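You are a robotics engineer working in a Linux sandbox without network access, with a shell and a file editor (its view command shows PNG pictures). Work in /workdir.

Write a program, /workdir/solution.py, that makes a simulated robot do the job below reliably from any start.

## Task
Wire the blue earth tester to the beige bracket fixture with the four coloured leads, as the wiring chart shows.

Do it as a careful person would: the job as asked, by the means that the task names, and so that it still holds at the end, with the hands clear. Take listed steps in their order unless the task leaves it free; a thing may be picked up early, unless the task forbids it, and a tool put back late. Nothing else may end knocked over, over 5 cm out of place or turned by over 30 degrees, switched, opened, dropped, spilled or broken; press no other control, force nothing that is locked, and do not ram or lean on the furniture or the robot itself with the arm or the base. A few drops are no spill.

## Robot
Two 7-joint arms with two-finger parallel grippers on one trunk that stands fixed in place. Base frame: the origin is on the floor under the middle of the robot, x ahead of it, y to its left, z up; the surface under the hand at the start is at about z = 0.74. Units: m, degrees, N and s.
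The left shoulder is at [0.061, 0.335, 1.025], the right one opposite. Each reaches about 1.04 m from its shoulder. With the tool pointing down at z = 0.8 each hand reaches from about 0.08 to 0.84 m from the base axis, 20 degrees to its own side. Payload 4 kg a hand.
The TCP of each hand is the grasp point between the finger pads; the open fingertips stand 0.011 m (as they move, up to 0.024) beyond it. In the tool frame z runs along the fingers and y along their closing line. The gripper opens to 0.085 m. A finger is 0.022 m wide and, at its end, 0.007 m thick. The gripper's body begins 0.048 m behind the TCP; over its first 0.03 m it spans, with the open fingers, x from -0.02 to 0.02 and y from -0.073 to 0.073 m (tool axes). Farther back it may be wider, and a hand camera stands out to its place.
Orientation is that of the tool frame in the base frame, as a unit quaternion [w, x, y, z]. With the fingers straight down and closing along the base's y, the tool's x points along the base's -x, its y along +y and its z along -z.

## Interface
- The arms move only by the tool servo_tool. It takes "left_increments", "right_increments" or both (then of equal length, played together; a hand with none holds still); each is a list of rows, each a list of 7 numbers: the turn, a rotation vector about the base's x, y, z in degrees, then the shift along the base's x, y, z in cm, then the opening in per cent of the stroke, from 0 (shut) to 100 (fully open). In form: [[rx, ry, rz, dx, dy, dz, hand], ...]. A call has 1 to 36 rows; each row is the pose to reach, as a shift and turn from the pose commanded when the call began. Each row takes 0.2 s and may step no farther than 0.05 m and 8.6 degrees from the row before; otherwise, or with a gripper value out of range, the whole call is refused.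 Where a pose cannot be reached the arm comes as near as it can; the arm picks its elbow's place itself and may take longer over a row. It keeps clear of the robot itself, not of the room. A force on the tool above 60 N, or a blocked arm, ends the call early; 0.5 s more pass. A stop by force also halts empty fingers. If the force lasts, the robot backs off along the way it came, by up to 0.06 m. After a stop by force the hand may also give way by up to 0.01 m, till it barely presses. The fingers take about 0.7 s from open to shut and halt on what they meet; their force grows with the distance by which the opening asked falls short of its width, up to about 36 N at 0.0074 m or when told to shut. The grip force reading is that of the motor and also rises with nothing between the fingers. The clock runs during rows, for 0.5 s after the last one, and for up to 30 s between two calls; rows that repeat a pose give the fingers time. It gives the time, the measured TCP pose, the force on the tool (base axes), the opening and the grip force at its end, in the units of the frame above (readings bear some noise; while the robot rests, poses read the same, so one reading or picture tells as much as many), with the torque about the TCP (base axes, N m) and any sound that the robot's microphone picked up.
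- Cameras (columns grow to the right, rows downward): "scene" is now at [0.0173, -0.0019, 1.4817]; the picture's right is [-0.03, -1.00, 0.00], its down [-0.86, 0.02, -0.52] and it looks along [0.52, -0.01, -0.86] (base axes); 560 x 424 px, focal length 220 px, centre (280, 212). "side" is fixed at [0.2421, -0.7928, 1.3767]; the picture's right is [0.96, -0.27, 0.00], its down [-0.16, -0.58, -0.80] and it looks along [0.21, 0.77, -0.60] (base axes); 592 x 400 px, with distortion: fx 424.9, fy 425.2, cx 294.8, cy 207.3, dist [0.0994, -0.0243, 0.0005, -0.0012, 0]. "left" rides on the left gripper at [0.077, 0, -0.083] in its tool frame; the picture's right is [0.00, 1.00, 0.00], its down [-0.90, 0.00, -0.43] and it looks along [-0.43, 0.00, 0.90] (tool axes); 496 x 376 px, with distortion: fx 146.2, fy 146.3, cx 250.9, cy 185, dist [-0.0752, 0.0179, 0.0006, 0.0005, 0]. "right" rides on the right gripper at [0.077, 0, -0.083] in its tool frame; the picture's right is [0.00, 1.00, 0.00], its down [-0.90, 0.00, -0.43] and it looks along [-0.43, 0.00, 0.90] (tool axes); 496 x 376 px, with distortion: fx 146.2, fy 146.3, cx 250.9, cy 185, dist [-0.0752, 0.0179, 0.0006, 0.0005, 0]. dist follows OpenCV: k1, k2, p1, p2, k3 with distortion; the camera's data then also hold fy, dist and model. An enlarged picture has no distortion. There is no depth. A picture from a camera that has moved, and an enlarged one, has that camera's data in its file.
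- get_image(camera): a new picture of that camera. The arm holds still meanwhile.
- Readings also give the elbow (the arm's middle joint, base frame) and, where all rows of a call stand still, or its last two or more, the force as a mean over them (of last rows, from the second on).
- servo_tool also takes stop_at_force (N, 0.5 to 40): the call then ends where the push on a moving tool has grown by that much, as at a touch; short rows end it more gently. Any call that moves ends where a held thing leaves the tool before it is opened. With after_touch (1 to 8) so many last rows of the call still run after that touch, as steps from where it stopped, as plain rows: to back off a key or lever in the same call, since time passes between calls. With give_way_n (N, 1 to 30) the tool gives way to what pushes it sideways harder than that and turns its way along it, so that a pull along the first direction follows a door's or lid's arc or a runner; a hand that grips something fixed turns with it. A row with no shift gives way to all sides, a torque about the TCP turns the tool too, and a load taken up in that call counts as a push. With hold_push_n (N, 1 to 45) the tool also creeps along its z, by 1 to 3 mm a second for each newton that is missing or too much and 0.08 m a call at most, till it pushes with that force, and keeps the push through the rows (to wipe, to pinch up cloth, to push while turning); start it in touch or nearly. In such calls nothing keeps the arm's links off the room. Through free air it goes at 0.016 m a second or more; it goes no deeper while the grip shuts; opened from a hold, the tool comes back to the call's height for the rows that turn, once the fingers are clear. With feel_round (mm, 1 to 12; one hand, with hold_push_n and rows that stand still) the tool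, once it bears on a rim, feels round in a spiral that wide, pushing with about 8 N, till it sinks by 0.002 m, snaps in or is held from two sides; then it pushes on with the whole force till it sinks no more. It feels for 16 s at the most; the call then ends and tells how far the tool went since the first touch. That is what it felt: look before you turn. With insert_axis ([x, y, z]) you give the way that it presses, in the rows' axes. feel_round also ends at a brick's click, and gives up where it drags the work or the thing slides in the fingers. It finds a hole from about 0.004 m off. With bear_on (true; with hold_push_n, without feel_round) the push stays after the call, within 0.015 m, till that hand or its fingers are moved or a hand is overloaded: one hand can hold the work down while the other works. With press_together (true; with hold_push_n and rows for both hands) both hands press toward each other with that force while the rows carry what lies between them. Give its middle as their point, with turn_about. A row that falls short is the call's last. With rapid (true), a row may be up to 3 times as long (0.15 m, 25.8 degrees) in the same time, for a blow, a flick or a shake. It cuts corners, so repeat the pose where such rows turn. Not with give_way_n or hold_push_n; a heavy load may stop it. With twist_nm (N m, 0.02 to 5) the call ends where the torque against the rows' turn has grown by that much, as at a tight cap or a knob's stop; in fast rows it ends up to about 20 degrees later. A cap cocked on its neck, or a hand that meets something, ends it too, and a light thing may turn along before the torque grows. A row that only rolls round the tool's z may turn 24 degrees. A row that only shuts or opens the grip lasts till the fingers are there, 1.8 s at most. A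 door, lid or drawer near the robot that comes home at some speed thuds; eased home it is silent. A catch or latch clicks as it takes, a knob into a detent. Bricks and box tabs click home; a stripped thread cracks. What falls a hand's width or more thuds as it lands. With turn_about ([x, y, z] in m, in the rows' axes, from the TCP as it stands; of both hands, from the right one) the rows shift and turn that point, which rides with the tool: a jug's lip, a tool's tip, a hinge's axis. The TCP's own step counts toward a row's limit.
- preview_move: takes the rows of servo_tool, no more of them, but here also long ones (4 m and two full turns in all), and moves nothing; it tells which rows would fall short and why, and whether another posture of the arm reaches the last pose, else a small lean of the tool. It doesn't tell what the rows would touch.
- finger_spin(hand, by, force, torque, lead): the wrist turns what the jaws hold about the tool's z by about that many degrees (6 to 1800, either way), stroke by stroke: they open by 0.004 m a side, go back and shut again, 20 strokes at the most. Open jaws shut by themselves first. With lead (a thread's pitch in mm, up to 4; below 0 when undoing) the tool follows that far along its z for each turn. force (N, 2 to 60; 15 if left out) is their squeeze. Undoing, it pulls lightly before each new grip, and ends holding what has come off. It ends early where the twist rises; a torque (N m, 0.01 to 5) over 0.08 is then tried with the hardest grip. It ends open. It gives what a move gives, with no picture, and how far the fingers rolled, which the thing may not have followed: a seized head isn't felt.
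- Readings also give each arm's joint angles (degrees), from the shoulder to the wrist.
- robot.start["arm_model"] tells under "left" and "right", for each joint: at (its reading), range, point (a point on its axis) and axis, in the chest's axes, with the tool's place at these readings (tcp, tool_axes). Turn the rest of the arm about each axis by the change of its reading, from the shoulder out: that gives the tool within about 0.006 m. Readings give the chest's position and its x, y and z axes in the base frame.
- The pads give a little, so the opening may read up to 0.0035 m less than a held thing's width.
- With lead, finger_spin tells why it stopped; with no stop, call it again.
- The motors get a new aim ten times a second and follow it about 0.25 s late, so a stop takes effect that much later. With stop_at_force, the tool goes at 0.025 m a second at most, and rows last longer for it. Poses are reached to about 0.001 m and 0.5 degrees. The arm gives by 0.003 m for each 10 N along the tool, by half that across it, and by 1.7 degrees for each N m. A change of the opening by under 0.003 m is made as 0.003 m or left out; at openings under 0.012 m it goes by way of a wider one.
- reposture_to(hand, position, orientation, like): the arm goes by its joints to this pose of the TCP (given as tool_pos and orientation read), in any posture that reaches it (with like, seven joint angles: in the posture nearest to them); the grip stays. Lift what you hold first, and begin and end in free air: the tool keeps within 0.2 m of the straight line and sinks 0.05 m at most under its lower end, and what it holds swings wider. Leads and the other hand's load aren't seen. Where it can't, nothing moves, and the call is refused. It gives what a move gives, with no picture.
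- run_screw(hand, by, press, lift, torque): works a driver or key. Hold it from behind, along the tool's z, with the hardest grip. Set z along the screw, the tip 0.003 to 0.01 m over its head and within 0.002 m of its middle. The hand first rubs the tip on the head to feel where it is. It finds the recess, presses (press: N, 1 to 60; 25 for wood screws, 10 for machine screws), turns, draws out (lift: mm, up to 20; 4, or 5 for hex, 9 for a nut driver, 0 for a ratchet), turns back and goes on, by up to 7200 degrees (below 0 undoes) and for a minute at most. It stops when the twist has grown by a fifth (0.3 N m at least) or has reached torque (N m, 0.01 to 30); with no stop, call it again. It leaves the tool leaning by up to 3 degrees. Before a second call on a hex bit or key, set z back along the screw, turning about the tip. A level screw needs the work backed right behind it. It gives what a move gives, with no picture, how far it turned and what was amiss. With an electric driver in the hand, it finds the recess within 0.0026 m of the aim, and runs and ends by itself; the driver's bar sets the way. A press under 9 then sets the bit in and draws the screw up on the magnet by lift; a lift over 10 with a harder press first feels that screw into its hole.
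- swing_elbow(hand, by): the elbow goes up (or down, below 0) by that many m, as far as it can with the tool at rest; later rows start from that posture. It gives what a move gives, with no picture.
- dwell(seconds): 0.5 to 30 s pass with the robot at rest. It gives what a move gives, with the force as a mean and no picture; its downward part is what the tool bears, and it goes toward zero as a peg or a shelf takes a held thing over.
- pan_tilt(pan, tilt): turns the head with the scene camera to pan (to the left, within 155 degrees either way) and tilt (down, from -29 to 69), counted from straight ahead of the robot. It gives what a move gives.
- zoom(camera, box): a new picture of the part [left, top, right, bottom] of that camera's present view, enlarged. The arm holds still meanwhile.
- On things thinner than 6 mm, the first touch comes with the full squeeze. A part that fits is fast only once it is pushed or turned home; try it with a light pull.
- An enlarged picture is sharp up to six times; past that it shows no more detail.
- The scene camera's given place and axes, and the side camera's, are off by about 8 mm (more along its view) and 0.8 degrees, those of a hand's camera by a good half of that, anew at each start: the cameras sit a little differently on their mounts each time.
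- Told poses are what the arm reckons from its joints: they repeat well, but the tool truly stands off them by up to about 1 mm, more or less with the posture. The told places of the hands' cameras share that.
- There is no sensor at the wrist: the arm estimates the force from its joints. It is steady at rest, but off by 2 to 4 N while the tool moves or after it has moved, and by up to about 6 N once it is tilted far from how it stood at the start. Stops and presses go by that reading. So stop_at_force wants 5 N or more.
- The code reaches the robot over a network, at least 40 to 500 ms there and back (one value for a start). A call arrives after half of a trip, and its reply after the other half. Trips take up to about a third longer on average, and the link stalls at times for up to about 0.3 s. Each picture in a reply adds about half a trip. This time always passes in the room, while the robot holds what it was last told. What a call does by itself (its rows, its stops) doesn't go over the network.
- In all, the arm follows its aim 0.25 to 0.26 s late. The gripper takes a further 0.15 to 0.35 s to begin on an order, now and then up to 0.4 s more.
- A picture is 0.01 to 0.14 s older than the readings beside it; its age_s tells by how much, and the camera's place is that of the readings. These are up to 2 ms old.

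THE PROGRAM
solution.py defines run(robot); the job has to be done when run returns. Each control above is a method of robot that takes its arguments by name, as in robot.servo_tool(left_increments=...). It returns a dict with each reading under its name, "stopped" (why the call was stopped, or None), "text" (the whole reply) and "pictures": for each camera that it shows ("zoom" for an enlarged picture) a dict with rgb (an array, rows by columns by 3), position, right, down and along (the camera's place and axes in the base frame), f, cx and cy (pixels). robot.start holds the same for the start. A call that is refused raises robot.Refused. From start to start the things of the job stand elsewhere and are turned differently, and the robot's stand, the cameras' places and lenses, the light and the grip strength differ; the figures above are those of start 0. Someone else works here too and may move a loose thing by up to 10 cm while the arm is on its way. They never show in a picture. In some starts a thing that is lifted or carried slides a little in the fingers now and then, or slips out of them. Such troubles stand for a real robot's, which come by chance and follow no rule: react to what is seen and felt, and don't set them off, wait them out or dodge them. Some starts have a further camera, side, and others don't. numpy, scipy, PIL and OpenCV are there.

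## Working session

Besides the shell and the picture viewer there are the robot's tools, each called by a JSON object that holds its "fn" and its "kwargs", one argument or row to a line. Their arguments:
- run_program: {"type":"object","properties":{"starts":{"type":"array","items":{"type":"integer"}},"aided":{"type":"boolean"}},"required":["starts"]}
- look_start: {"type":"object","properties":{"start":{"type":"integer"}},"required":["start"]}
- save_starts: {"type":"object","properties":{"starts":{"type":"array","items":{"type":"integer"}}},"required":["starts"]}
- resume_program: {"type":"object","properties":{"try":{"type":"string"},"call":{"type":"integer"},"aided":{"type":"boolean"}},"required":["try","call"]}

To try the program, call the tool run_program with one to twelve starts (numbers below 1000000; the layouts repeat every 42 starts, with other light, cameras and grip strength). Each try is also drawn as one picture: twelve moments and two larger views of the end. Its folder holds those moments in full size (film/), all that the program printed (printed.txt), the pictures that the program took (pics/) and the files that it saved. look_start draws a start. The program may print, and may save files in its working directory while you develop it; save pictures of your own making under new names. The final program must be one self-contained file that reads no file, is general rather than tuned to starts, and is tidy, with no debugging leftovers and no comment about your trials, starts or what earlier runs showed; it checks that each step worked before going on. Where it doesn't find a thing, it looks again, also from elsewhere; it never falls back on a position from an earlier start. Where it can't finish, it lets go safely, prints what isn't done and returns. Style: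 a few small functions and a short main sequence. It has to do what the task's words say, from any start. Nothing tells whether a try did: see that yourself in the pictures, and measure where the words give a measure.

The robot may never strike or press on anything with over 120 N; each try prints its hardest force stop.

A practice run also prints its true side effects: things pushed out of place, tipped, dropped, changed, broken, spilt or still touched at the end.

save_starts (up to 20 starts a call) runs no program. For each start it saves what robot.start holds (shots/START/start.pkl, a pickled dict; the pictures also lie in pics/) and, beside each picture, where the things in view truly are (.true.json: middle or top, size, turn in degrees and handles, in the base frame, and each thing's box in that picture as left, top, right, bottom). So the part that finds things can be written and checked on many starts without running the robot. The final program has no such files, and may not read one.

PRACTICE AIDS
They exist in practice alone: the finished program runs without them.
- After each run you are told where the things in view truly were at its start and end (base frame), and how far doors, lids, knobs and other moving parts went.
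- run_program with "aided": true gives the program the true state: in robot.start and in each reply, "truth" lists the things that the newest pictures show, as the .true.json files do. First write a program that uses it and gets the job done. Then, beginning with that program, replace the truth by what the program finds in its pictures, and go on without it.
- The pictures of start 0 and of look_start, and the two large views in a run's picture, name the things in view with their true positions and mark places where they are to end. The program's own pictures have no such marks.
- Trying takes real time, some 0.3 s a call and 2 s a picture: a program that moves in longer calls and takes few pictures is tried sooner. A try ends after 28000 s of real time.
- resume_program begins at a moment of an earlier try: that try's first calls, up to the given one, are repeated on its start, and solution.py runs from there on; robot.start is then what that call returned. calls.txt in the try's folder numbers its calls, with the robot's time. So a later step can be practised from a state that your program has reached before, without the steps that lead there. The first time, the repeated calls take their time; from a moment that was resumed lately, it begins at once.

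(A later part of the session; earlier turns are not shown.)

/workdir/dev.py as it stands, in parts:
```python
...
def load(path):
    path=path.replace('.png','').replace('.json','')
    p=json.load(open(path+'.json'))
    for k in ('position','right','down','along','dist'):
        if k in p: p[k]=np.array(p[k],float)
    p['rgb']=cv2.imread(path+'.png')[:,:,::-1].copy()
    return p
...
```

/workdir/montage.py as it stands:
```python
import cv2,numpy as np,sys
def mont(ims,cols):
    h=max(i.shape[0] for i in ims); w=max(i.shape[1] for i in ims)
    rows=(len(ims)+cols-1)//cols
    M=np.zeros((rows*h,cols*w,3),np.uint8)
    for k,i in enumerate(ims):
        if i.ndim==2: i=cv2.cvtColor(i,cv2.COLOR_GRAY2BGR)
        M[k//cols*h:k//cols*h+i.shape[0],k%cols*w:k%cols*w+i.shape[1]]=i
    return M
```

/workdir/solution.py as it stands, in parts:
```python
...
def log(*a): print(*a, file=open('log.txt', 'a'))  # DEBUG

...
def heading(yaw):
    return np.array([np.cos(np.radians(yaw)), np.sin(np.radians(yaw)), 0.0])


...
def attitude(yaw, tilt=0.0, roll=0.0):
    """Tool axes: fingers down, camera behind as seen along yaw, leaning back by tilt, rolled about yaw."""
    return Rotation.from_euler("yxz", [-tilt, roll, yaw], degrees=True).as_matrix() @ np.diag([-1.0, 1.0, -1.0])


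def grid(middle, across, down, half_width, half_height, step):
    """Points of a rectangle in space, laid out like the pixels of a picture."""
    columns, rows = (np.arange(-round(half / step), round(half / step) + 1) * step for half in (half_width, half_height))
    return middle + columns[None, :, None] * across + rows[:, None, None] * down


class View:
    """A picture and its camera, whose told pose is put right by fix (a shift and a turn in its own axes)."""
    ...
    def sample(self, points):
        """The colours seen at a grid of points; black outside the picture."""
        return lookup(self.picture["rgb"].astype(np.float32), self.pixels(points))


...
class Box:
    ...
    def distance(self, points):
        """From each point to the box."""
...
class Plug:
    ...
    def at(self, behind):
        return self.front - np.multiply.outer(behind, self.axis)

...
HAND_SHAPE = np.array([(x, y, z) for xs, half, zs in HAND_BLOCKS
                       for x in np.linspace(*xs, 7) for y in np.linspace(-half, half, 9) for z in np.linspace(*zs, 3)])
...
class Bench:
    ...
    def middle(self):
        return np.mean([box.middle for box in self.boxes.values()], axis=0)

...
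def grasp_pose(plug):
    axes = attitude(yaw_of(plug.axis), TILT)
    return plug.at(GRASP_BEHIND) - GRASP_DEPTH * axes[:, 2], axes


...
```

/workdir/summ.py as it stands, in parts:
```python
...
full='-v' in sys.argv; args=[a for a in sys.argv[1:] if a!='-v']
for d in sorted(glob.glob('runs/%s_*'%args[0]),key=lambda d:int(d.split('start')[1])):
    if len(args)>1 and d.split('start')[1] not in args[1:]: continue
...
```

View /workdir/runs/016_start13/film.png

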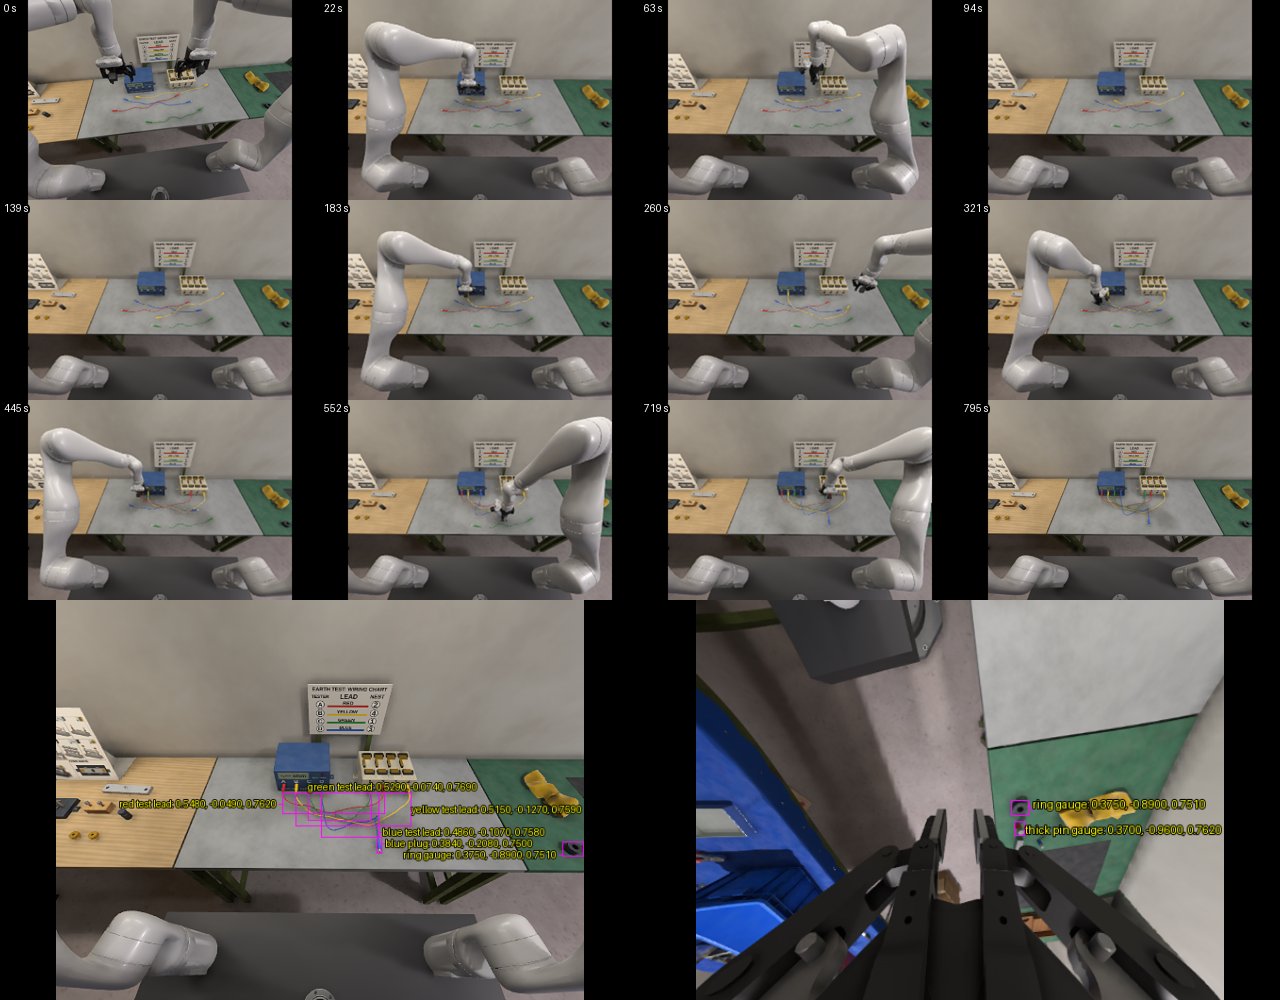

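```bash
cd /workdir; cat dev.py; python3 - <<'E'
import cv2,glob,numpy as np
ims=[]
for s in (13,15):
    fs=sorted(glob.glob(f'runs/016_start{s}/pics/*_zoom.png'),key=lambda f:int(f.split('/')[-1].split('_')[0]))[-2:]
    print(fs)
    ims.append(np.hstack([cv2.imread(f) for f in fs]))
cv2.imwrite('view/a.png',np.vstack(ims)); print(ims[0].shape)
E
grep -v 'push\|SHORT\|eased\|home?' runs/016_start15/log.txt | sed 's/  */ /g' | cut -c1-120 | awk '!/NOPLAN/ || ++n<4' | head -110
```

```text
import numpy as np, cv2, json, glob, pickle
from montage import mont
np.set_printoptions(precision=4,suppress=True,linewidth=200)
def load(path):
    path=path.replace('.png','').replace('.json','')
    p=json.load(open(path+'.json'))
    for k in ('position','right','down','along','dist'):
        if k in p: p[k]=np.array(p[k],float)
    p['rgb']=cv2.imread(path+'.png')[:,:,::-1].copy()
    return p
def ray(p,u,v):
    return p['along']+p['right']*(u-p['cx'])/p['f']+p['down']*(v-p['cy'])/p['f']
def onz(p,u,v,z):
    d=ray(p,u,v); return p['position']+d*(z-p['position'][2])/d[2]
def onx(p,u,v,x):
    d=ray(p,u,v); return p['position']+d*(x-p['position'][0])/d[0]
from lib0 import project, attitude
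def rectify(p,o,eu,ev,nu,nv,res):
    U,V=np.meshgrid(np.arange(nu)*res,np.arange(nv)*res)
    X=np.asarray(o)+U[...,None]*np.asarray(eu)+V[...,None]*np.asarray(ev)
    m=project(p,X).astype(np.float32)
    return cv2.remap(p['rgb'],m[...,0],m[...,1],cv2.INTER_CUBIC)
['runs/016_start13/pics/484_zoom.png', 'runs/016_start13/pics/485_zoom.png']
['runs/016_start15/pics/697_zoom.png', 'runs/016_start15/pics/698_zoom.png']
(424, 1120, 3)
 row tester 0.92 [0.01 0.001 0.001]
 row fixture 0.95 [-0.01 0.029 0.007]
 row tester 0.9 [0. 0.008 0.007]
 sightings 18
 row fixture 0.92 [0. 0.004 0.008]
 sightings 18
{'tester': Box(name='tester', middle=array([0.68419567, 0.07585328, 0.78485595]), yaw=np.float64(-0.11035013590650555)),
== 49 blue tester 1 [0.626 0.071 0.746] 80 True 8
 lay right 12 [ 0.605 -0.085 0.764] -94 [ 0.455 -0.235 0.764] -94
 width 0.0029 35.2
== 94 blue tester 2 [ 0.528 -0.103 0.746] 40 True 8
 lay left 6 [ 0.463 -0.175 0.764] 72 [ 0.433 -0.145 0.764] 92
 width 0.0032 35.1
== 154 yellow fixture 1 [0.598 0.048 0.746] -70 True 8
 lay left 2 [0.581 0.105 0.764] 102 [0.521 0.135 0.764] 102
 width 0.0032 35.2
== 211 red fixture 1 [ 0.54 -0.253 0.746] -50 True 8
 lay right 2 [ 0.504 -0.205 0.764] -64 [ 0.474 -0.115 0.764] -64
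 width 0.0032 35.0
== 248 yellow fixture 2 [ 0.595 -0.341 0.746] -70 True 8
 lay right 5 [ 0.573 -0.254 0.764] -90 [ 0.513 -0.284 0.764] -90
 width 0.0032 34.7
== 285 red fixture 2 [ 0.504 -0.166 0.746] -50 True 8
 lay right 2 [ 0.464 -0.121 0.764] -54 [ 0.464 -0.061 0.764] -94
 width 0.0032 34.4
== 322 red tester 1 [0.682 0.264 0.746] 60 True 8
 lay left 15 [0.604 0.094 0.764] 32 [0.514 0.004 0.764] 32
 width 0.0032 34.8
== 363 blue tester 3 [ 0.416 -0.048 0.746] 90 True 8
 lay right 2 [ 0.415 -0.108 0.764] -86 [ 0.535 -0.108 0.764] -86
 width 0.0032 34.4
== 403 blue tester 4 [ 0.55 -0.053 0.746] 60 True 8
 scene-hand [-0.7 4.9 0. ] 0
 fit [ 0.5468 -0.0512 0.7452] [0.492 0.871 0.004] 1.0
 width 0.0125 34.8
 held [-15.5 2. 23.4] [0.1 9.8] 0.96 0.0125
 held [-14.7 1.3 23. ] [-0. 10.1] 0.93 0.0125
 socket [ 0. 0.1 -0. ] touch 1.2 [-1.4, -1.7, 0.3]
== 465 blue fixture 1 [ 0.66 -0.425 0.746] -50 True 7
 lay right 5 [ 0.606 -0.353 0.764] -64 [ 0.576 -0.323 0.764] -104
 width 0.0032 34.5
== 500 blue fixture 2 [ 0.576 -0.418 0.746] -80 True 7
 scene-hand [-0.2 -4.7 0. ] 0
 fit [ 0.5736 -0.4173 0.7455] [ 0.074 -0.997 -0.007] 1.0
 width 0.0125 34.9
 held [-17.1 0.9 24.7] [-0.6 10.5] 0.97 0.0125
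 held [-17.4 0.9 24. ] [-0.7 10.7] 0.97 0.0125
 socket [-0. -0.3 -0.2] touch 0.9 [-2.9, 0.5, 0.4]
== 554 red tester 2 [0.662 0.126 0.746] 80 True 6
 lay left 9 [0.598 0.024 0.764] 14 [ 0.448 -0.036 0.764] 14
 width 0.0032 35.3
== 596 red tester 3 [0.634 0.015 0.746] 50 True 6
 lay left 12 [ 0.501 -0.053 0.764] -2 [ 0.411 -0.083 0.764] -2
 width 0.0032 34.8
== 636 yellow fixture 3 [ 0.494 -0.355 0.746] -120 True 6
 scene-hand [-3.8 -4.9 0. ] 0
 fit [ 0.4923 -0.3561 0.7454] [-0.482 -0.876 -0.009] 1.0
 width 0.0128 35.0
 held [-16.5 1.4 23.9] [-0.4 10.1] 1.0 0.0128
 held [-16.4 1.2 23.6] [-0.2 10.2] 1.0 0.0128
 socket [-0. -0.3 0. ] touch 1.0 [-2.3, 0.2, 0.0]
== 713 yellow tester 1 [0.49 0.179 0.746] 90 True 5
 scene-hand [-3. 6.2 0. ] 0
 fit [0.488 0.1806 0.7452] [ 0.063 0.998 -0.01 ] 1.0
 width 0.0125 34.8
 held [-14.8 1.2 22.9] [-0.1 10.8] 1.0 0.0125
 held [-14.7 1.1 22.5] [-0.2 10.8] 0.93 0.0125
 socket [0. 0.2 0.1] touch 0.3 [-1.2, -0.6, 1.1]
== 767 red tester 4 [ 0.578 -0.046 0.746] 40 True 4
 lay right 6 [ 0.492 -0.09 0.764] -10 [ 0.432 -0.09 0.764] 30
 width 0.0024 34.5
== 804 red fixture 3 [ 0.44 -0.117 0.746] -110 True 4
 scene-hand [-4.1 -6.3 0. ] 0
 fit [ 0.4381 -0.1184 0.745 ] [-0.302 -0.953 0.004] 0.86
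 width 0.0128 34.9
 held [-18.2 0.7 22. ] [-0.7 0.9] 0.93 0.0128
 held [-18.2 1.1 22.3] [-0.4 0.6] 1.0 0.0128
 TROUBLE the red plug sits too deep in the fingers
== 882 red fixture 4 [ 0.43 -0.133 0.746] -100 True 4
 scene-hand [49.1 23.2 0. ] 110
 fit [ 0.4825 -0.1113 0.7393] [ 0.963 0.039 -0.266] 0.63
 width 0.0032 31.2
 TROUBLE the fingers shut to 3.2 mm
== 910 green tester 1 [0.421 0.085 0.746] 50 True 4
 scene-hand [-3. 6.5 0. ] 10
 fit [0.4168 0.0872 0.7447] [0.561 0.827 0.023] 0.99
 width 0.0125 35.1
 held [-14.5 1. 23.8] [-0.1 10.3] 0.99 0.0125
 held [-14.9 1.1 23.3] [-0.3 10.1] 0.98 0.0125
 socket [0. 0.2 0.1] touch 1.5 [-0.8, -0.8, -2.2]
== 970 green fixture 1 [ 0.382 -0.214 0.746] -100 True 3
 scene-hand [-2.8 -3.2 0. ] 0
 fit [ 0.3814 -0.2138 0.7448] [-0.121 -0.992 -0.025] 1.0
 width 0.0125 34.8
 held [-15.8 0.8 23.4] [-0.4 11.7] 0.99 0.0125
 held [-15.4 1. 23.2] [-0.3 12. ] 0.99 0.0125
 socket [-0. -0.2 -0.6] touch -0.2 [-1.5, -0.5, 1.7]
== 1025 red tester 5 [ 0.429 -0.114 0.746] -150 True 2
 lay left 2 [ 0.48 -0.082 0.764] 36 [ 0.45 -0.112 0.764] -44
 width 0.0 28.3
 TROUBLE the fingers shut to 0.0 mm
== 1053 red tester 6 [ 0.421 -0.117 0.746] -140 True 2
 NOPLAN
== 1053 red fixture 5 [ 0.487 -0.121 0.746] 0 True 2
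 scene-hand [-62.3 15.9 0. ] -140
 fit [ 0.4259 -0.1027 0.7606] [-0.63 -0.524 0.574] 0.47
 TROUBLE the red plug doesn't lie free
== 1071 red tester 7 [ 0.421 -0.117 0.746] -140 True 2
 NOPLAN
== 1071 red fixture 6 [ 0.487 -0.121 0.746] 0 True 2
```

View /workdir/view/a.png

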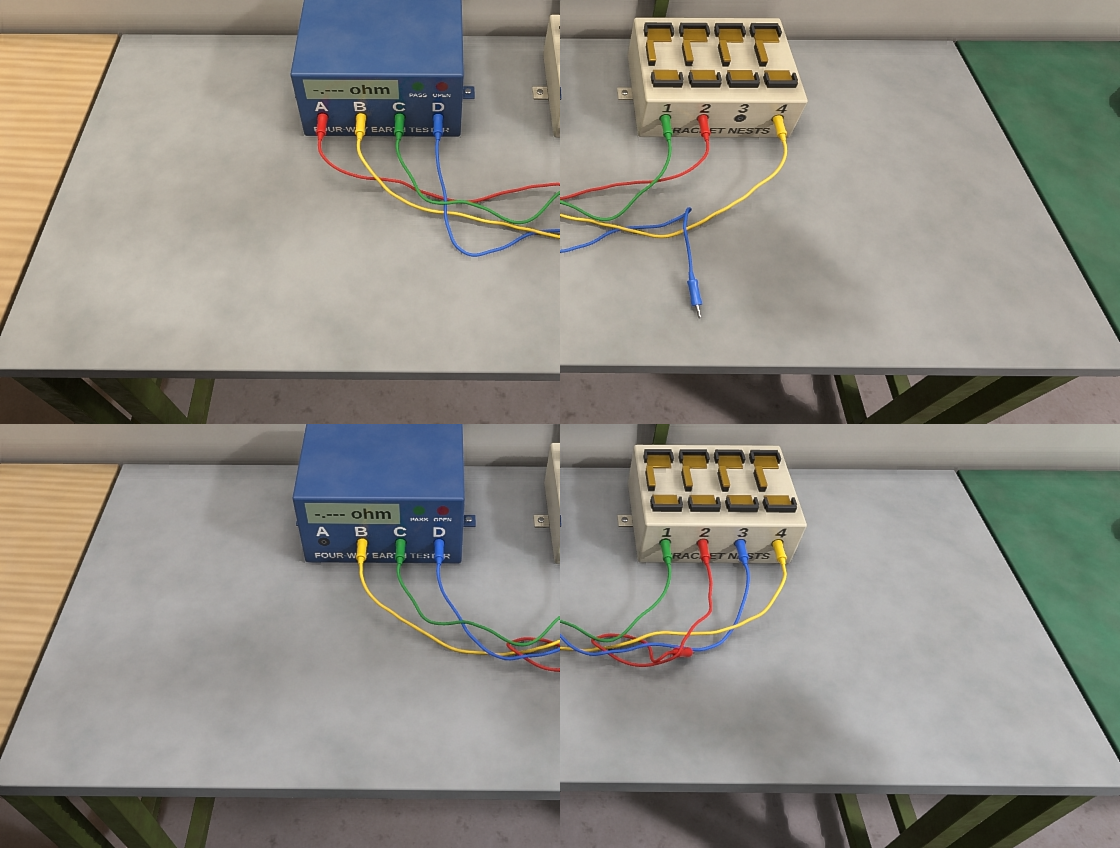

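View /workdir/runs/016_start15/film.png

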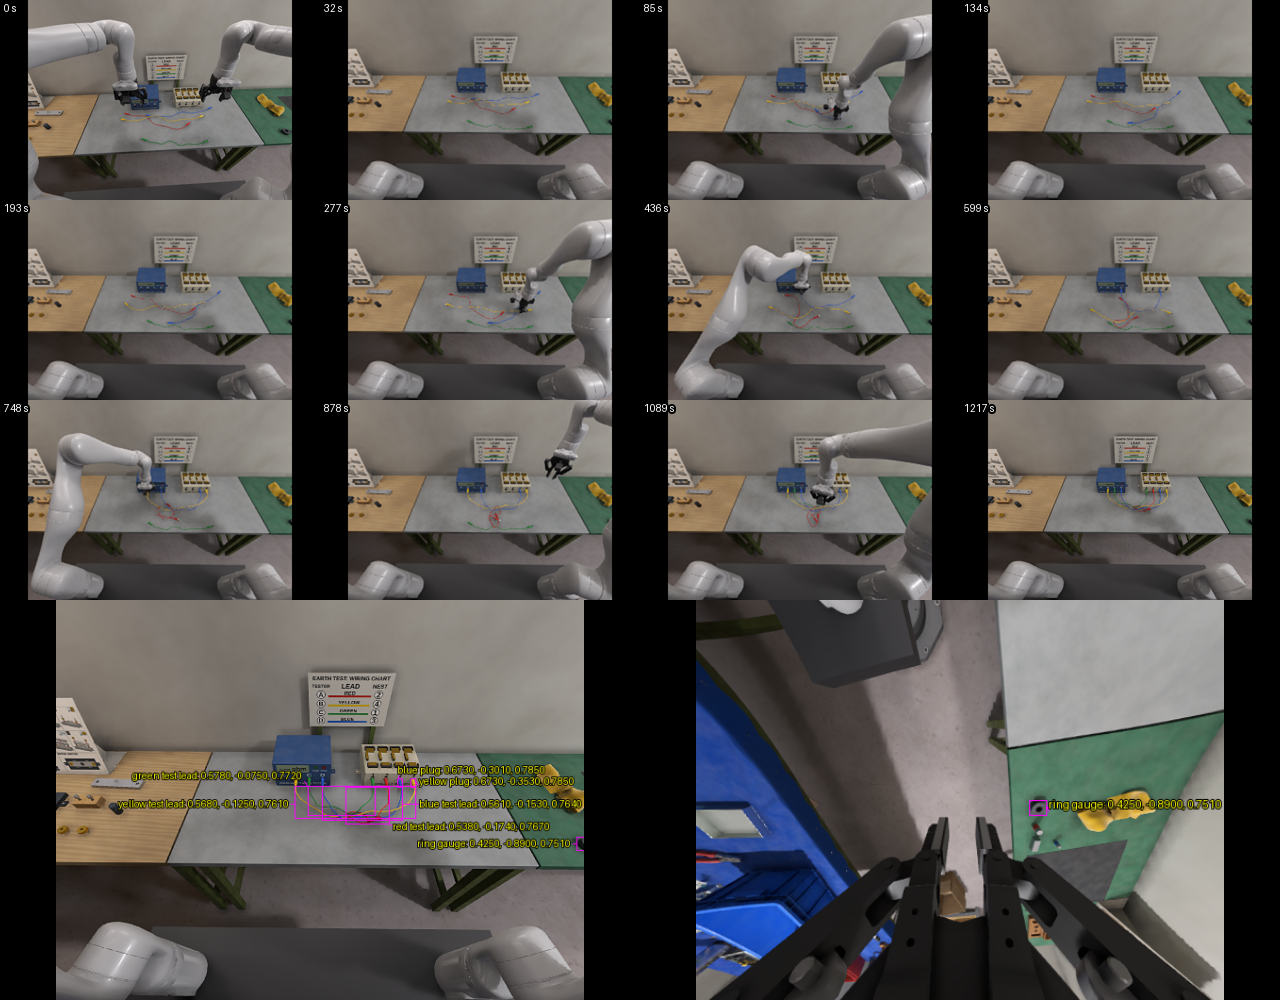

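```bash
cd /workdir; ls shots | wc -l; ls shots/3/pics 2>/dev/null; python3 - <<'E'
import json,glob
f=sorted(glob.glob('shots/3/pics/*scene*.true.json'))[0]
print(open(f).read()[:1500])
import pickle
s=pickle.load(open('shots/3/start.pkl','rb'))
print([j['range'] for j in s['arm_model']['left']['joints']] if 'joints' in s['arm_model']['left'] else s['arm_model']['left'])
E
for d in runs/015_* runs/016_*; do echo -n "$(basename $d): "; grep -m1 "Box(name" $d/log.txt 2>/dev/null | grep -o 'middle=array([^)]*)' | sed 's/middle=array//' | tr '\n' ' '; echo; done
```

```text
42
000_left.json
000_left.png
000_left.true.json
000_right.json
000_right.png
000_right.true.json
000_scene.json
000_scene.png
000_scene.true.json
000_side.json
000_side.png
000_side.true.json
{"time_s": 0.0, "things": [{"name": "red test lead", "centre": [0.397, -0.025, 0.743], "corners": [[0.42, -0.254, 0.746], [0.391, 0.204, 0.746], [0.391, 0.204, 0.746], [0.42, -0.254, 0.746]], "top_z": 0.746, "box": [229, 287, 381, 298]}, {"name": "red plug", "centre": [0.398, 0.229, 0.746], "size": [0.013, 0.013, 0.056], "yaw": -16.0, "tilt": 90, "foot_top_z": [0.74, 0.753], "box": [213, 281, 229, 289]}, {"name": "red plug", "centre": [0.43, -0.278, 0.746], "size": [0.013, 0.013, 0.056], "yaw": -156.0, "tilt": 90, "foot_top_z": [0.74, 0.753], "box": [381, 285, 397, 292]}, {"name": "yellow test lead", "centre": [0.558, -0.06, 0.742], "corners": [[0.592, -0.337, 0.746], [0.542, 0.219, 0.746], [0.542, 0.219, 0.746], [0.592, -0.337, 0.746]], "top_z": 0.746, "box": [234, 245, 398, 253]}, {"name": "yellow plug", "centre": [0.549, 0.245, 0.746], "size": [0.013, 0.013, 0.056], "yaw": -15.0, "tilt": 90, "foot_top_z": [0.74, 0.753], "box": [220, 241, 234, 247]}, {"name": "yellow plug", "centre": [0.603, -0.361, 0.746], "size":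 [0.013, 0.013, 0.056], "yaw": -155.0, "tilt": 90, "foot_top_z": [0.74, 0.753], "box": [397, 240, 411, 246]}, {"name": "green test lead", "centre": [0.341, -0.058, 0.743], "corners": [[0.352, -0.238, 0.746], [0.351, 0.121, 0.746], [0.351, 0.121, 0.746], [0.352, -0.238, 0.746]], "top_z": 0.746, "box": [254, 303, 379, 318]}, {"name": "green plug", "centre": [0.36, 0.145, 0.746], "size": [0.013, 0.013, 0.056], "yaw": -20.0, "tilt": 90, "foot_top_z": [0.74, 0.753], "b
{'at': [3.81, 18.06, -33.81, 72.13, 9.97, 92.73, 144.22], 'range': [[-175.0, 175.0], [-126.0, 126.0], [-175.0, 175.0], [2.0, 145.0], [-175.0, 175.0], [-117.0, 117.0], [-175.0, 175.0]], 'point': [[0.06, 0.33, -0.1284], [0.0604, 0.3354, 0.0], [0.1259, 0.3374, 0.2], [0.1872, 0.328, 0.4011], [0.3523, 0.2011, 0.412], [0.438, 0.139, 0.4169], [0.4378, 0.139, 0.2494]], 'axis': [[0.0, 0.0, -1.0], [0.0665, 0.9978, 0.0], [0.3093, -0.0206, 0.9507], [0.5831, 0.7939, -0.1725], [0.8099, -0.5847, 0.0466], [0.5853, 0.8108, 0.0004], [-0.0005, 0.0009, -1.0]], 'slides': [False, False, False, False, False, False, False], 'tcp': [0.4377, 0.1391, 0.1074], 'tool_axes': [[-1.0, 0.0008, 0.0005], [0.0008, 1.0, 0.0009], [-0.0005, 0.0009, -1.0]]}
015_start1: ([0.58508125, 0.02483428, 0.78469675]) ([ 0.58480772, -0.3249284 ,  0.78491083]) 
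015_start10: ([0.58640731, 0.0766298 , 0.78507139]) ([ 0.58520047, -0.27508123,  0.78503831]) 
015_start11: 
015_start12: ([0.68575466, 0.07708195, 0.78502415]) ([ 0.68501752, -0.32464373,  0.78525103]) 
015_start2: ([0.63534625, 0.17353414, 0.78513484]) ([ 0.63471739, -0.17403759,  0.78497085]) 
015_start3: ([0.63452811, 0.12650561, 0.78485603]) ([ 0.63574833, -0.22529185,  0.78500357]) 
015_start4: ([0.63598552, 0.02567891, 0.78490118]) ([ 0.63534545, -0.3250071 ,  0.78486595]) 
015_start5: 
015_start6: ([0.53383775, 0.02297534, 0.78470674]) ([ 0.53503486, -0.3263592 ,  0.78473971]) 
015_start7: ([0.68468761, 0.07675672, 0.78509491]) ([ 0.68469173, -0.27532797,  0.78488784]) 
015_start8: ([0.6850584 , 0.02668274, 0.78489885]) ([ 0.68526386, -0.32457956,  0.78512104]) 
015_start9: ([0.68516533, 0.12380476, 0.78514838]) ([ 0.68374482, -0.22588733,  0.78491241]) 
016_start11: ([0.6350039 , 0.02531796, 0.784556  ]) ([ 0.63481472, -0.32528435,  0.78503982]) 
016_start12: ([0.68552018, 0.024994  , 0.7845871 ]) ([ 0.68544867, -0.32515289,  0.78505419]) 
016_start13: ([0.63429478, 0.07555451, 0.78466275]) ([ 0.63438934, -0.27530528,  0.78498297]) 
016_start14: ([0.68528257, 0.07640847, 0.78501908]) ([ 0.68444132, -0.27489178,  0.78468204]) 
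016_start15: ([0.68419567, 0.07585328, 0.78485595]) ([ 0.68536655, -0.27330859,  0.78518289]) 
016_start16: ([ 0.5849516 , -0.02387081,  0.78460369]) ([ 0.58440919, -0.37485759,  0.78477116]) 
016_start17: ([0.68405485, 0.02620818, 0.78475211]) ([ 0.68475663, -0.3247147 ,  0.78467295]) 
016_start18: ([0.63536513, 0.02487386, 0.78474703]) ([ 0.6351885 , -0.32526733,  0.78494641]) 
016_start19: ([0.58528708, 0.02551524, 0.7851267 ]) ([ 0.58455226, -0.32499986,  0.78492907]) 
016_start5: ([0.53433376, 0.02400617, 0.784765  ]) ([ 0.53470285, -0.32588775,  0.78503013]) 
```

```bash
cd /workdir; cat > t7.py <<'E'
import glob,re,json,numpy as np
from solution import *
B={}
for d in sorted(glob.glob('runs/01[456]_*')):
    s=int(d.split('start')[1]); T=open(d+'/log.txt').read()
    m=re.findall(r'middle=array\(\[([^\]]*)\]',T)
    if len(m)>=2: B[s]=[Box(n,np.array(eval(v))) for n,v in zip(('tester','fixture'),m)]
def clr(bs,p,a): return min(b.distance(p+HAND_SHAPE@a.T).min() for b in bs)
n=0
for s,bs in sorted(B.items()):
    th=json.load(open(f'shots/{s}/pics/000_scene.true.json'))['things']+json.load(open(f'shots/{s}/pics/000_left.true.json'))['things']+json.load(open(f'shots/{s}/pics/000_right.true.json'))['things']
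    seen=set(); out=[]
    for t in th:
        if not t['name'].endswith('plug') or tuple(t['centre']) in seen: continue
        seen.add(tuple(t['centre']))
        c=np.array(t['centre']); left=c[1]>(bs[0].middle[1]+bs[1].middle[1])/2
        yaw=t['yaw']+90
        if abs(((yaw-(90 if left else -90))+180)%360-180)>90: yaw+=180
        ax=heading(yaw); plug=Plug('red',c+0.012*ax,ax)
        p,a=grasp_pose(plug)
        if clr(bs,p,a)>0.005: continue
        g=plug.at(0.015); res=[]
        for roll,skew,tilt in ((10,0,10),(20,0,10),(0,30,10),(0,45,10),(0,45,25),(0,60,25)):
            sg=1 if left else -1
            a=attitude(yaw-sg*skew,tilt,-sg*roll); a2=attitude(yaw-sg*skew,tilt,sg*roll)
            res.append(round(1000*max(clr(bs,g-0.02*a[:,2],a),clr(bs,g-0.02*a2[:,2],a2))))
        out.append(f"{t['name'][:3]}{'L' if left else 'R'} ahead {1000*(bs[0].middle[0]-g[0]):.0f} side {1000*abs(g[1]-bs[1-left].middle[1]):.0f} yaw {(yaw+180)%360-180:.0f} {res}")
    print(s,len(seen),' | '.join(out))
E
python3 t7.py
```

```text
Traceback (most recent call last):
  File "/workdir/t7.py", line 5, in <module>
    s=int(d.split('start')[1]); T=open(d+'/log.txt').read()
                                  ~~~~^^^^^^^^^^^^^^
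FileNotFoundError: [Errno 2] No such file or directory: 'runs/014_start0/log.txt'
```

```bash
cd /workdir; sed -i "s#runs/01\[456\]_\*#runs/01[56]_*#" t7.py; python3 t7.py
```

```text
1 8 yelR ahead 66 side 91 yaw -66 [14, 27, 20, 29, 48, 52]
2 8 yelL ahead 17 side 166 yaw 66 [3, 10, 0, 0, 2, 13] | yelR ahead 59 side 87 yaw -74 [5, 19, 7, 19, 35, 42] | bluR ahead 47 side 19 yaw -57 [0, 9, 9, 24, 31, 34]
3 8 yelR ahead 33 side 133 yaw -65 [0, 2, 0, 4, 17, 21]
4 8 
5 8 yelL ahead -1 side 209 yaw 65 [13, 29, 22, 27, 27, 33] | yelR ahead 56 side 40 yaw -75 [3, 17, 4, 16, 32, 40] | bluL ahead 57 side 30 yaw 67 [4, 17, 0, 5, 34, 42]
6 8 yelR ahead 63 side 73 yaw -66 [12, 25, 19, 28, 46, 51] | bluL ahead -9 side 190 yaw 62 [7, 21, 3, 8, 8, 14] | bluR ahead 63 side 43 yaw -78 [11, 25, 10, 22, 37, 47]
7 8 bluL ahead 56 side 41 yaw 71 [3, 16, 0, 3, 30, 40]
8 8 yelL ahead 41 side 79 yaw 78 [0, 1, 0, 0, 11, 21] | yelR ahead -16 side 170 yaw -65 [7, 14, 0, 0, 0, 0]
9 8 yelR ahead 47 side 2 yaw -67 [0, 7, 0, 13, 28, 32]
10 8 
11 8 yelL ahead 55 side 77 yaw 70 [2, 16, 0, 3, 30, 40]
12 8 yelR ahead -6 side 207 yaw -61 [17, 33, 22, 26, 26, 31]
13 8 yelL ahead 49 side 27 yaw 75 [0, 9, 0, 0, 21, 31] | yelR ahead -7 side 222 yaw -65 [17, 32, 38, 38, 37, 45] | bluL ahead 62 side 122 yaw 60 [11, 24, 7, 14, 44, 50]
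14 8 redL ahead 30 side 184 yaw 56 [18, 28, 14, 14, 28, 39] | yelL ahead 46 side 50 yaw 75 [0, 6, 0, 0, 18, 28] | yelR ahead -2 side 199 yaw -65 [13, 29, 15, 17, 17, 23]
15 8 redL ahead 39 side 144 yaw 70 [0, 8, 0, 4, 15, 25] | bluL ahead 64 side 24 yaw 74 [10, 24, 6, 10, 37, 47] | bluR ahead 16 side 174 yaw -64 [12, 18, 0, 0, 4, 21]
16 8 
17 8 yelL ahead 49 side 133 yaw 68 [1, 15, 2, 0, 26, 35]
18 8 bluL ahead 51 side 144 yaw 59 [8, 21, 12, 4, 34, 42]
19 8 
```

```bash
cd /workdir; sed -n 20,34p runs/016_start14/calls.txt | cut -c1-170; ls runs/016_start14/pics | head -20; cat montage.py; cat runs/016_start14/pics/003_zoom.json 2>/dev/null | head -c 600
```

```text
20 42.9 s servo_tool
21 43.3 s zoom
22 45.5 s servo_tool
23 46.0 s zoom
24 48.1 s servo_tool
25 48.5 s zoom
26 50.6 s servo_tool
27 51.0 s zoom
28 53.0 s servo_tool
29 53.4 s zoom
30 55.4 s servo_tool
31 59.1 s reposture_to
32 59.6 s zoom
33 60.2 s zoom
34 60.8 s zoom
000_left.json
000_left.png
000_right.json
000_right.png
000_scene.json
000_scene.png
000_side.json
000_side.png
005_scene.json
005_scene.png
006_zoom.json
006_zoom.png
010_zoom.json
010_zoom.png
012_zoom.json
012_zoom.png
015_zoom.json
015_zoom.png
017_zoom.json
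017_zoom.png
import cv2,numpy as np,sys
def mont(ims,cols):
    h=max(i.shape[0] for i in ims); w=max(i.shape[1] for i in ims)
    rows=(len(ims)+cols-1)//cols
    M=np.zeros((rows*h,cols*w,3),np.uint8)
    for k,i in enumerate(ims):
        if i.ndim==2: i=cv2.cvtColor(i,cv2.COLOR_GRAY2BGR)
        M[k//cols*h:k//cols*h+i.shape[0],k%cols*w:k%cols*w+i.shape[1]]=i
    return M
```

```bash
cd /workdir; cat > t8.py <<'E'
# crops of the survey at each lay / NOPLAN of a run
import sys,re,os
from dev import *
import solution as S
def surveys(d):
    calls=[l.split() for l in open(d+'/calls.txt') if l[0].isdigit()]
    out=[]
    for a,b in zip(calls,calls[1:]):
        if a[3]==b[3]=='zoom':
            f=[f'{d}/pics/{int(c[0])+o:03d}_zoom.json' for c in (a,b) for o in (0,)]
            out.append((float(b[1]),int(a[0]),int(b[0])))
    return out
def scene_pics(d):
    fs=sorted(glob.glob(d+'/pics/*_zoom.json'),key=lambda f:int(os.path.basename(f).split('_')[0]))
    return [(f,json.load(open(f))) for f in fs]
if __name__=='__main__':
    d=sys.argv[1]; P=scene_pics(d); print(P[10][1].keys(), P[10][1])
E
python3 t8.py runs/016_start14; wc -l runs/016_start14/calls.txt; grep -c zoom runs/016_start14/calls.txt; ls runs/016_start14/pics/*zoom.png | wc -l; head -12 runs/016_start14/calls.txt
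```

```text
dict_keys(['position', 'right', 'down', 'along', 'f', 'cx', 'cy', 'age_s']) {'position': [0.4927, -0.2754, 0.8959], 'right': [0.0006, 1.0, 0.0001], 'down': [0.7, -0.0005, 0.7142], 'along': [0.7142, -0.0003, -0.7], 'f': 382.3, 'cx': 247.9, 'cy': 89.2, 'age_s': 0.043}
463 runs/016_start14/calls.txt
103
103
1 4.5 s reposture_to
2 8.3 s reposture_to
3 9.8 s pan_tilt
4 10.2 s get_image
5 10.8 s zoom
6 17.1 s reposture_to
7 18.7 s servo_tool
8 19.1 s zoom
9 21.2 s servo_tool
10 21.6 s zoom
11 23.8 s servo_tool
12 24.2 s zoom
```

```bash
cd /workdir; cat > t8.py <<'E'
# crops of the survey at each lay / NOPLAN of a run:  t8.py RUN [starts]
import sys,re,os
from dev import *
import solution as S
def scene_pics(d):
    ts=[float(l.split()[1]) for l in open(d+'/calls.txt') if l.split()[-1]=='zoom']
    fs=sorted(glob.glob(d+'/pics/*_zoom.json'),key=lambda f:int(os.path.basename(f).split('_')[0]))
    return [(t,f) for t,f in zip(ts,fs) if json.load(open(f))['position'][2]>1.3]
def survey_at(P,t):
    after=[(tt,f) for tt,f in P[2:] if tt>t-0.6]
    return [load(f) for _,f in after[:2]]
def crop(pics,c,half=0.11,step=0.0011):
    g=S.grid(np.array([c[0],c[1],0.745]),-S.Y,-S.X,half,half,step)
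    ims=[S.View(p).sample(g) for p in pics]
    im=np.where(ims[0].min(axis=2,keepdims=True)>0,ims[0],ims[1]) if (ims[0].min(axis=2)>0).mean()>(ims[1].min(axis=2)>0).mean() else np.where(ims[1].min(axis=2,keepdims=True)>0,ims[1],ims[0])
    return np.ascontiguousarray(im[:,:,::-1].clip(0,255).astype(np.uint8))
if __name__=='__main__':
    ims=[]
    for d in sorted(glob.glob('runs/%s_*'%sys.argv[1]),key=lambda d:int(d.split('start')[1])):
        s=d.split('start')[1]
        if len(sys.argv)>2 and s not in sys.argv[2:]: continue
        P=scene_pics(d); done=set()
        for b in re.split(r'\n(?===)',open(d+'/log.txt').read())[1:]:
            m=re.match(r'== (\d+) (\w+) (\w+) (\d+) \[([^\]]*)\] (-?\d+)',b)
            if not ('lay ' in b or 'NOPLAN' in b or 'TROUBLE' in b): continue
            c=np.array(m[5].split(),float); key=(m[2],tuple((c*50).round()))
            if key in done: continue
            done.add(key)
            im=crop(survey_at(P,float(m[1])),c)
            k=re.search(r'lay \w+ (\S+)',b)
            cv2.putText(im,f"s{s} t{m[1]} {m[2][:3]} {m[3][:3]} {k[1] if k else 'NO'}{' T' if 'TROUBLE' in b else ''}",(2,12),0,0.42,(0,0,0),1)
            im[-1]=im[:,-1]=0; ims.append(im)
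    cv2.imwrite('view/a.png',mont(ims[:48],8)); print(len(ims))
E
python3 t8.py 016 5 11 12 13 14 16 17 18 19
```

```text
43
```

View /workdir/view/a.png

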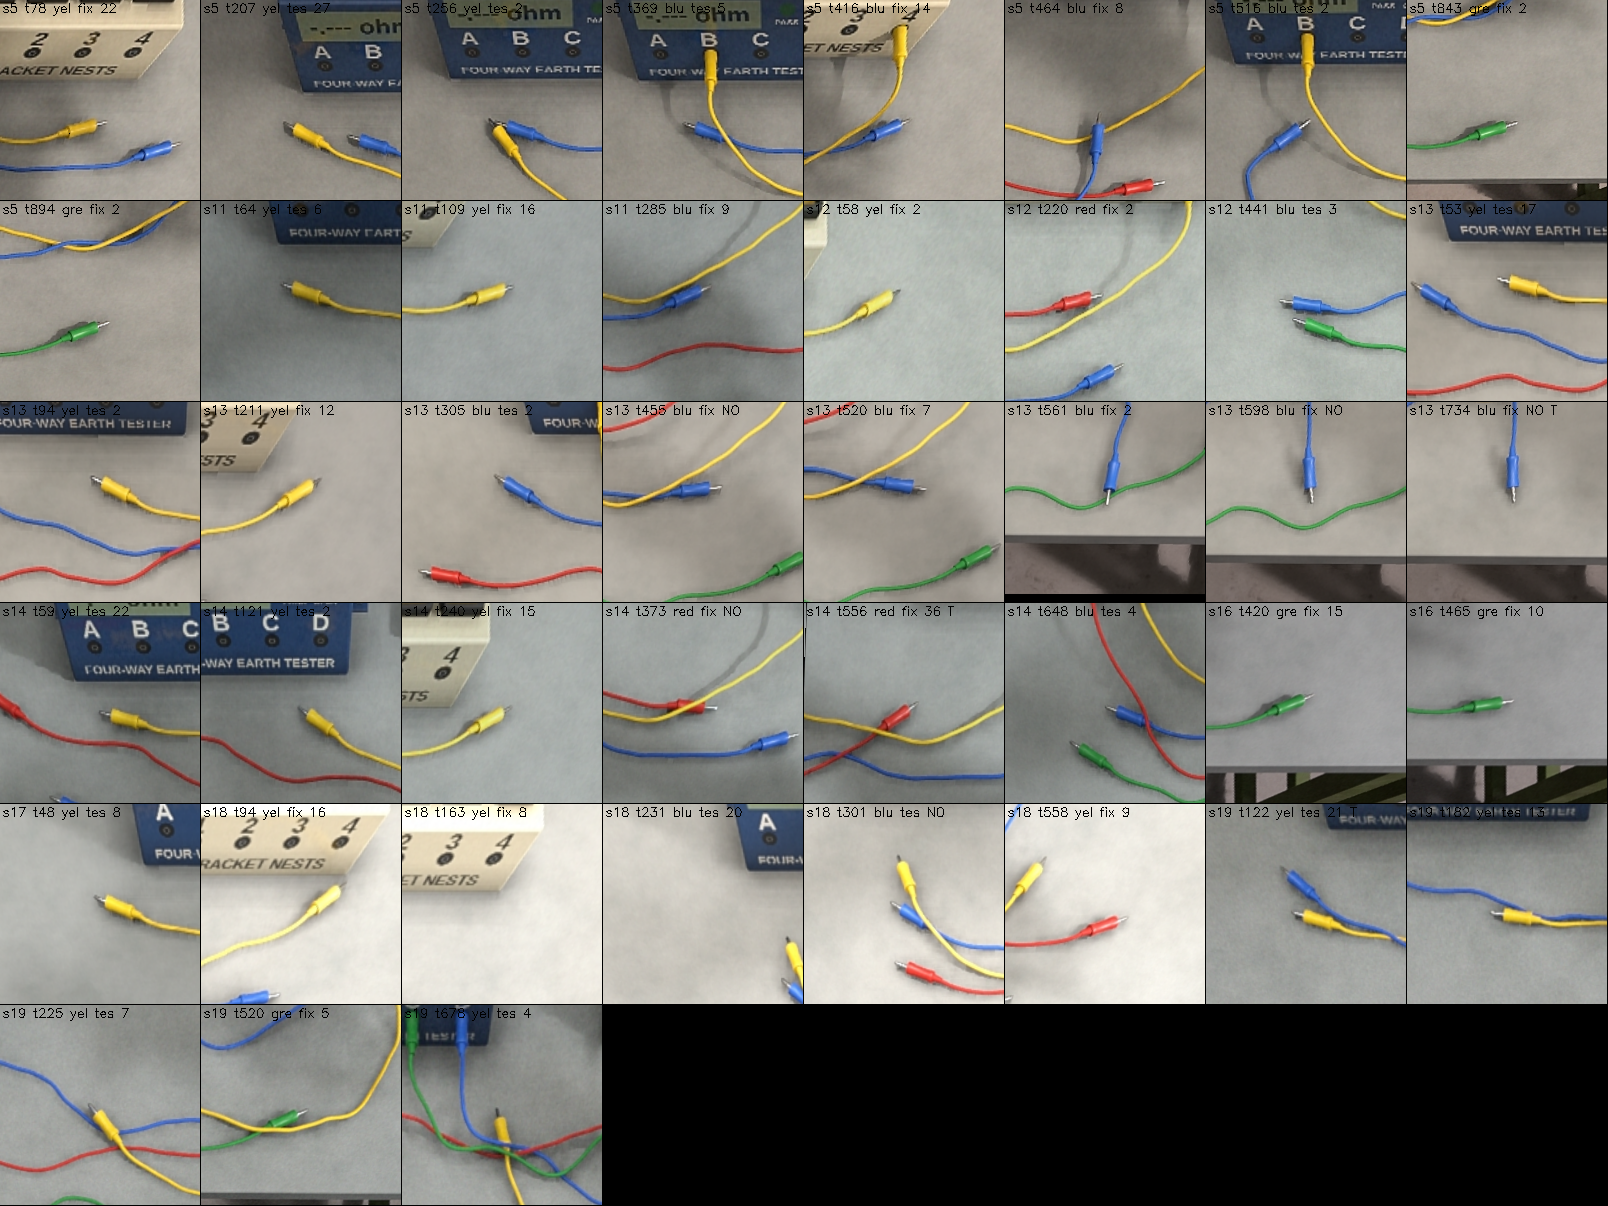

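```bash
cd /workdir; grep -n -A22 'yellow fixture' runs/016_start17/log.txt | sed 's/  */ /g' | cut -c1-110 | head -24; tail -9 runs/016_start17/log.txt; echo; grep -h 'home?' runs/016_*/log.txt | sed 's/[][]/ /g' | awk '{print $2}' | sort -n | uniq -c | tr '\n' ' '; ls -ld --time-style=full-iso runs/016_* | awk '{print $7,$9}'; grep -B12 -A2 'eased \[20' runs/016_start19/log.txt | sed 's/  */ /g'| cut -c1-100
```

```text
29:== 143 yellow fixture 1 [ 0.625 -0.499 0.746] -70 True 7
30- scene-hand [-0.4 -3.3 0. ] 0
31- fit [ 0.6241 -0.4978 0.7451] [ 0.386 -0.922 -0.015] 1.0
32- width 0.0125 43.5
33- held [-16.4 0.4 24. ] [-0.3 11.1] 1.0 0.0125
34- held [-16.7 0.5 24. ] [-0.2 11. ] 1.0 0.0125
35- socket [-0. 0.2 0.1] touch 1.0 [-2.3, -0.3, 0.2]
36- push [ 9.4 -0.1 0.2] [-6. 0. -1.] False
37- push [10.2 -0.3 0. ] [-9. 0. 0.] False
38- push [11. -0.3 -0.2] [-11. 1. 1.] False
39- push [11.6 -0.3 0. ] [-13. 1. 1.] False
40- push [14.5 -0.2 0.1] [-12. -1. 1.] True
41- eased [14.5 -0.2 0.1] [-7. -0. -1.] False
42- home? [-0.8 0. -0.8] [0.1 0.1] 1.0
43-== 191 blue fixture 1 [ 0.535 -0.357 0.746] -70 True 6
44- scene-hand [-0.4 -1.8 0. ] 0
45- fit [ 0.5341 -0.3546 0.7455] [ 0.387 -0.922 -0.018] 1.0
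46- width 0.0127 43.4
47- held [-17.4 -0.2 24.2] [-0.2 10.3] 1.0 0.0127
48- held [-17.7 0.6 23.8] [-0.1 9.8] 1.0 0.0127
49- socket [-0. 0. 0.1] touch 1.5 [-3.2, -0.2, -0.5]
50- push [ 9.2 -0.1 0.5] [-4. 0. 1.] False
51- push [ 9.3 -0.1 0.5] [-7. 0. 2.] False
      home? [ 0.7 -0.2 -0.8] [0.3 0.5] 0.98
      home? [ 0.8  0.2 -1. ] [ 0.1 -0.6] 1.0
      home? [ 0.5  0.2 -1.2] [ 0.  -0.7] 1.0
      home? [ 0.7  0.2 -1.2] [-0.2 -0.5] 1.0
      home? [ 0.6 -0.  -0.7] [-0.3 -0.7] 1.0
      home? [ 0.6 -0.2 -0.7] [0.3 0.2] 0.98
      home? [ 0.7 -0.8 -0.5] [-0.5 -0.4] 1.0
      home? [-0.5 -0.1 -0.8] [ 0.1 -0.3] 1.0
      home? [-0.8 -0.3 -0.7] [-0.2  0.3] 1.0

      2 -0.8       1 -0.7       1 -0.6       5 -0.5       8 -0.4       7 -0.3       5 -0.2       3 -0.1       2 -0.       1 0.       3 0.1       1 0.2       2 0.3       7 0.4      14 0.5      13 0.6      19 0.7       9 0.8       9 0.9       6 1.       7 1.1       3 1.2       3 1.3       3 1.4       3 1.5       3 1.6       1 1.7       1 2. 20:21:05.758373612 runs/016_start11
20:20:02.174114001 runs/016_start12
20:23:15.486121067 runs/016_start13
20:27:57.554131376 runs/016_start14
20:37:55.522153231 runs/016_start15
20:18:27.706110548 runs/016_start16
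20:16:10.938105550 runs/016_start17
20:26:58.018129200 runs/016_start18
20:24:51.570124578 runs/016_start19
20:30:11.302136264 runs/016_start5
 socket [0. 0.1 0.3] touch -3.1 [-0.5, 1.1, -0.1]
 push [ 9.5 0.1 -2.4] [-5. -0. -1.] False
 push [11.1 0.1 -2.3] [-6. 1. -2.] False
 push [12.9 0.2 -2.3] [-5. 0. -2.] False
 push [14.2 -0. -2.3] [-7. 2. 1.] False
 push [14.5 -0.1 -2.4] [-9. 0. 2.] False
 push [15.1 0.1 -2.4] [-13. 0. 2.] False
 push [15.5 0.2 -2.3] [-14. 0. 2.] False
 push [16. 0.1 -2.4] [-16. 1. 1.] False
 push [18.8 -0.1 -2.6] [-16. 0. 0.] False
 push [20.1 -0.2 -2.5] [-16. 0. 1.] True
 SHORT [ 0.557 -0.352 0.805] [ 0.5639 -0.3516 0.8048] [-24.9, 43.5, -34.3, 102.8, 41.2, 36.1, 147.5]
 eased [20.1 -0.1 -2.4] [-4. 1. -4.] False
 home? [ 1.1 0.4 -0.6] [-0.4 -1. ] 1.0
== 326 blue tester 1 [0.477 0.086 0.746] 90 True 6
```

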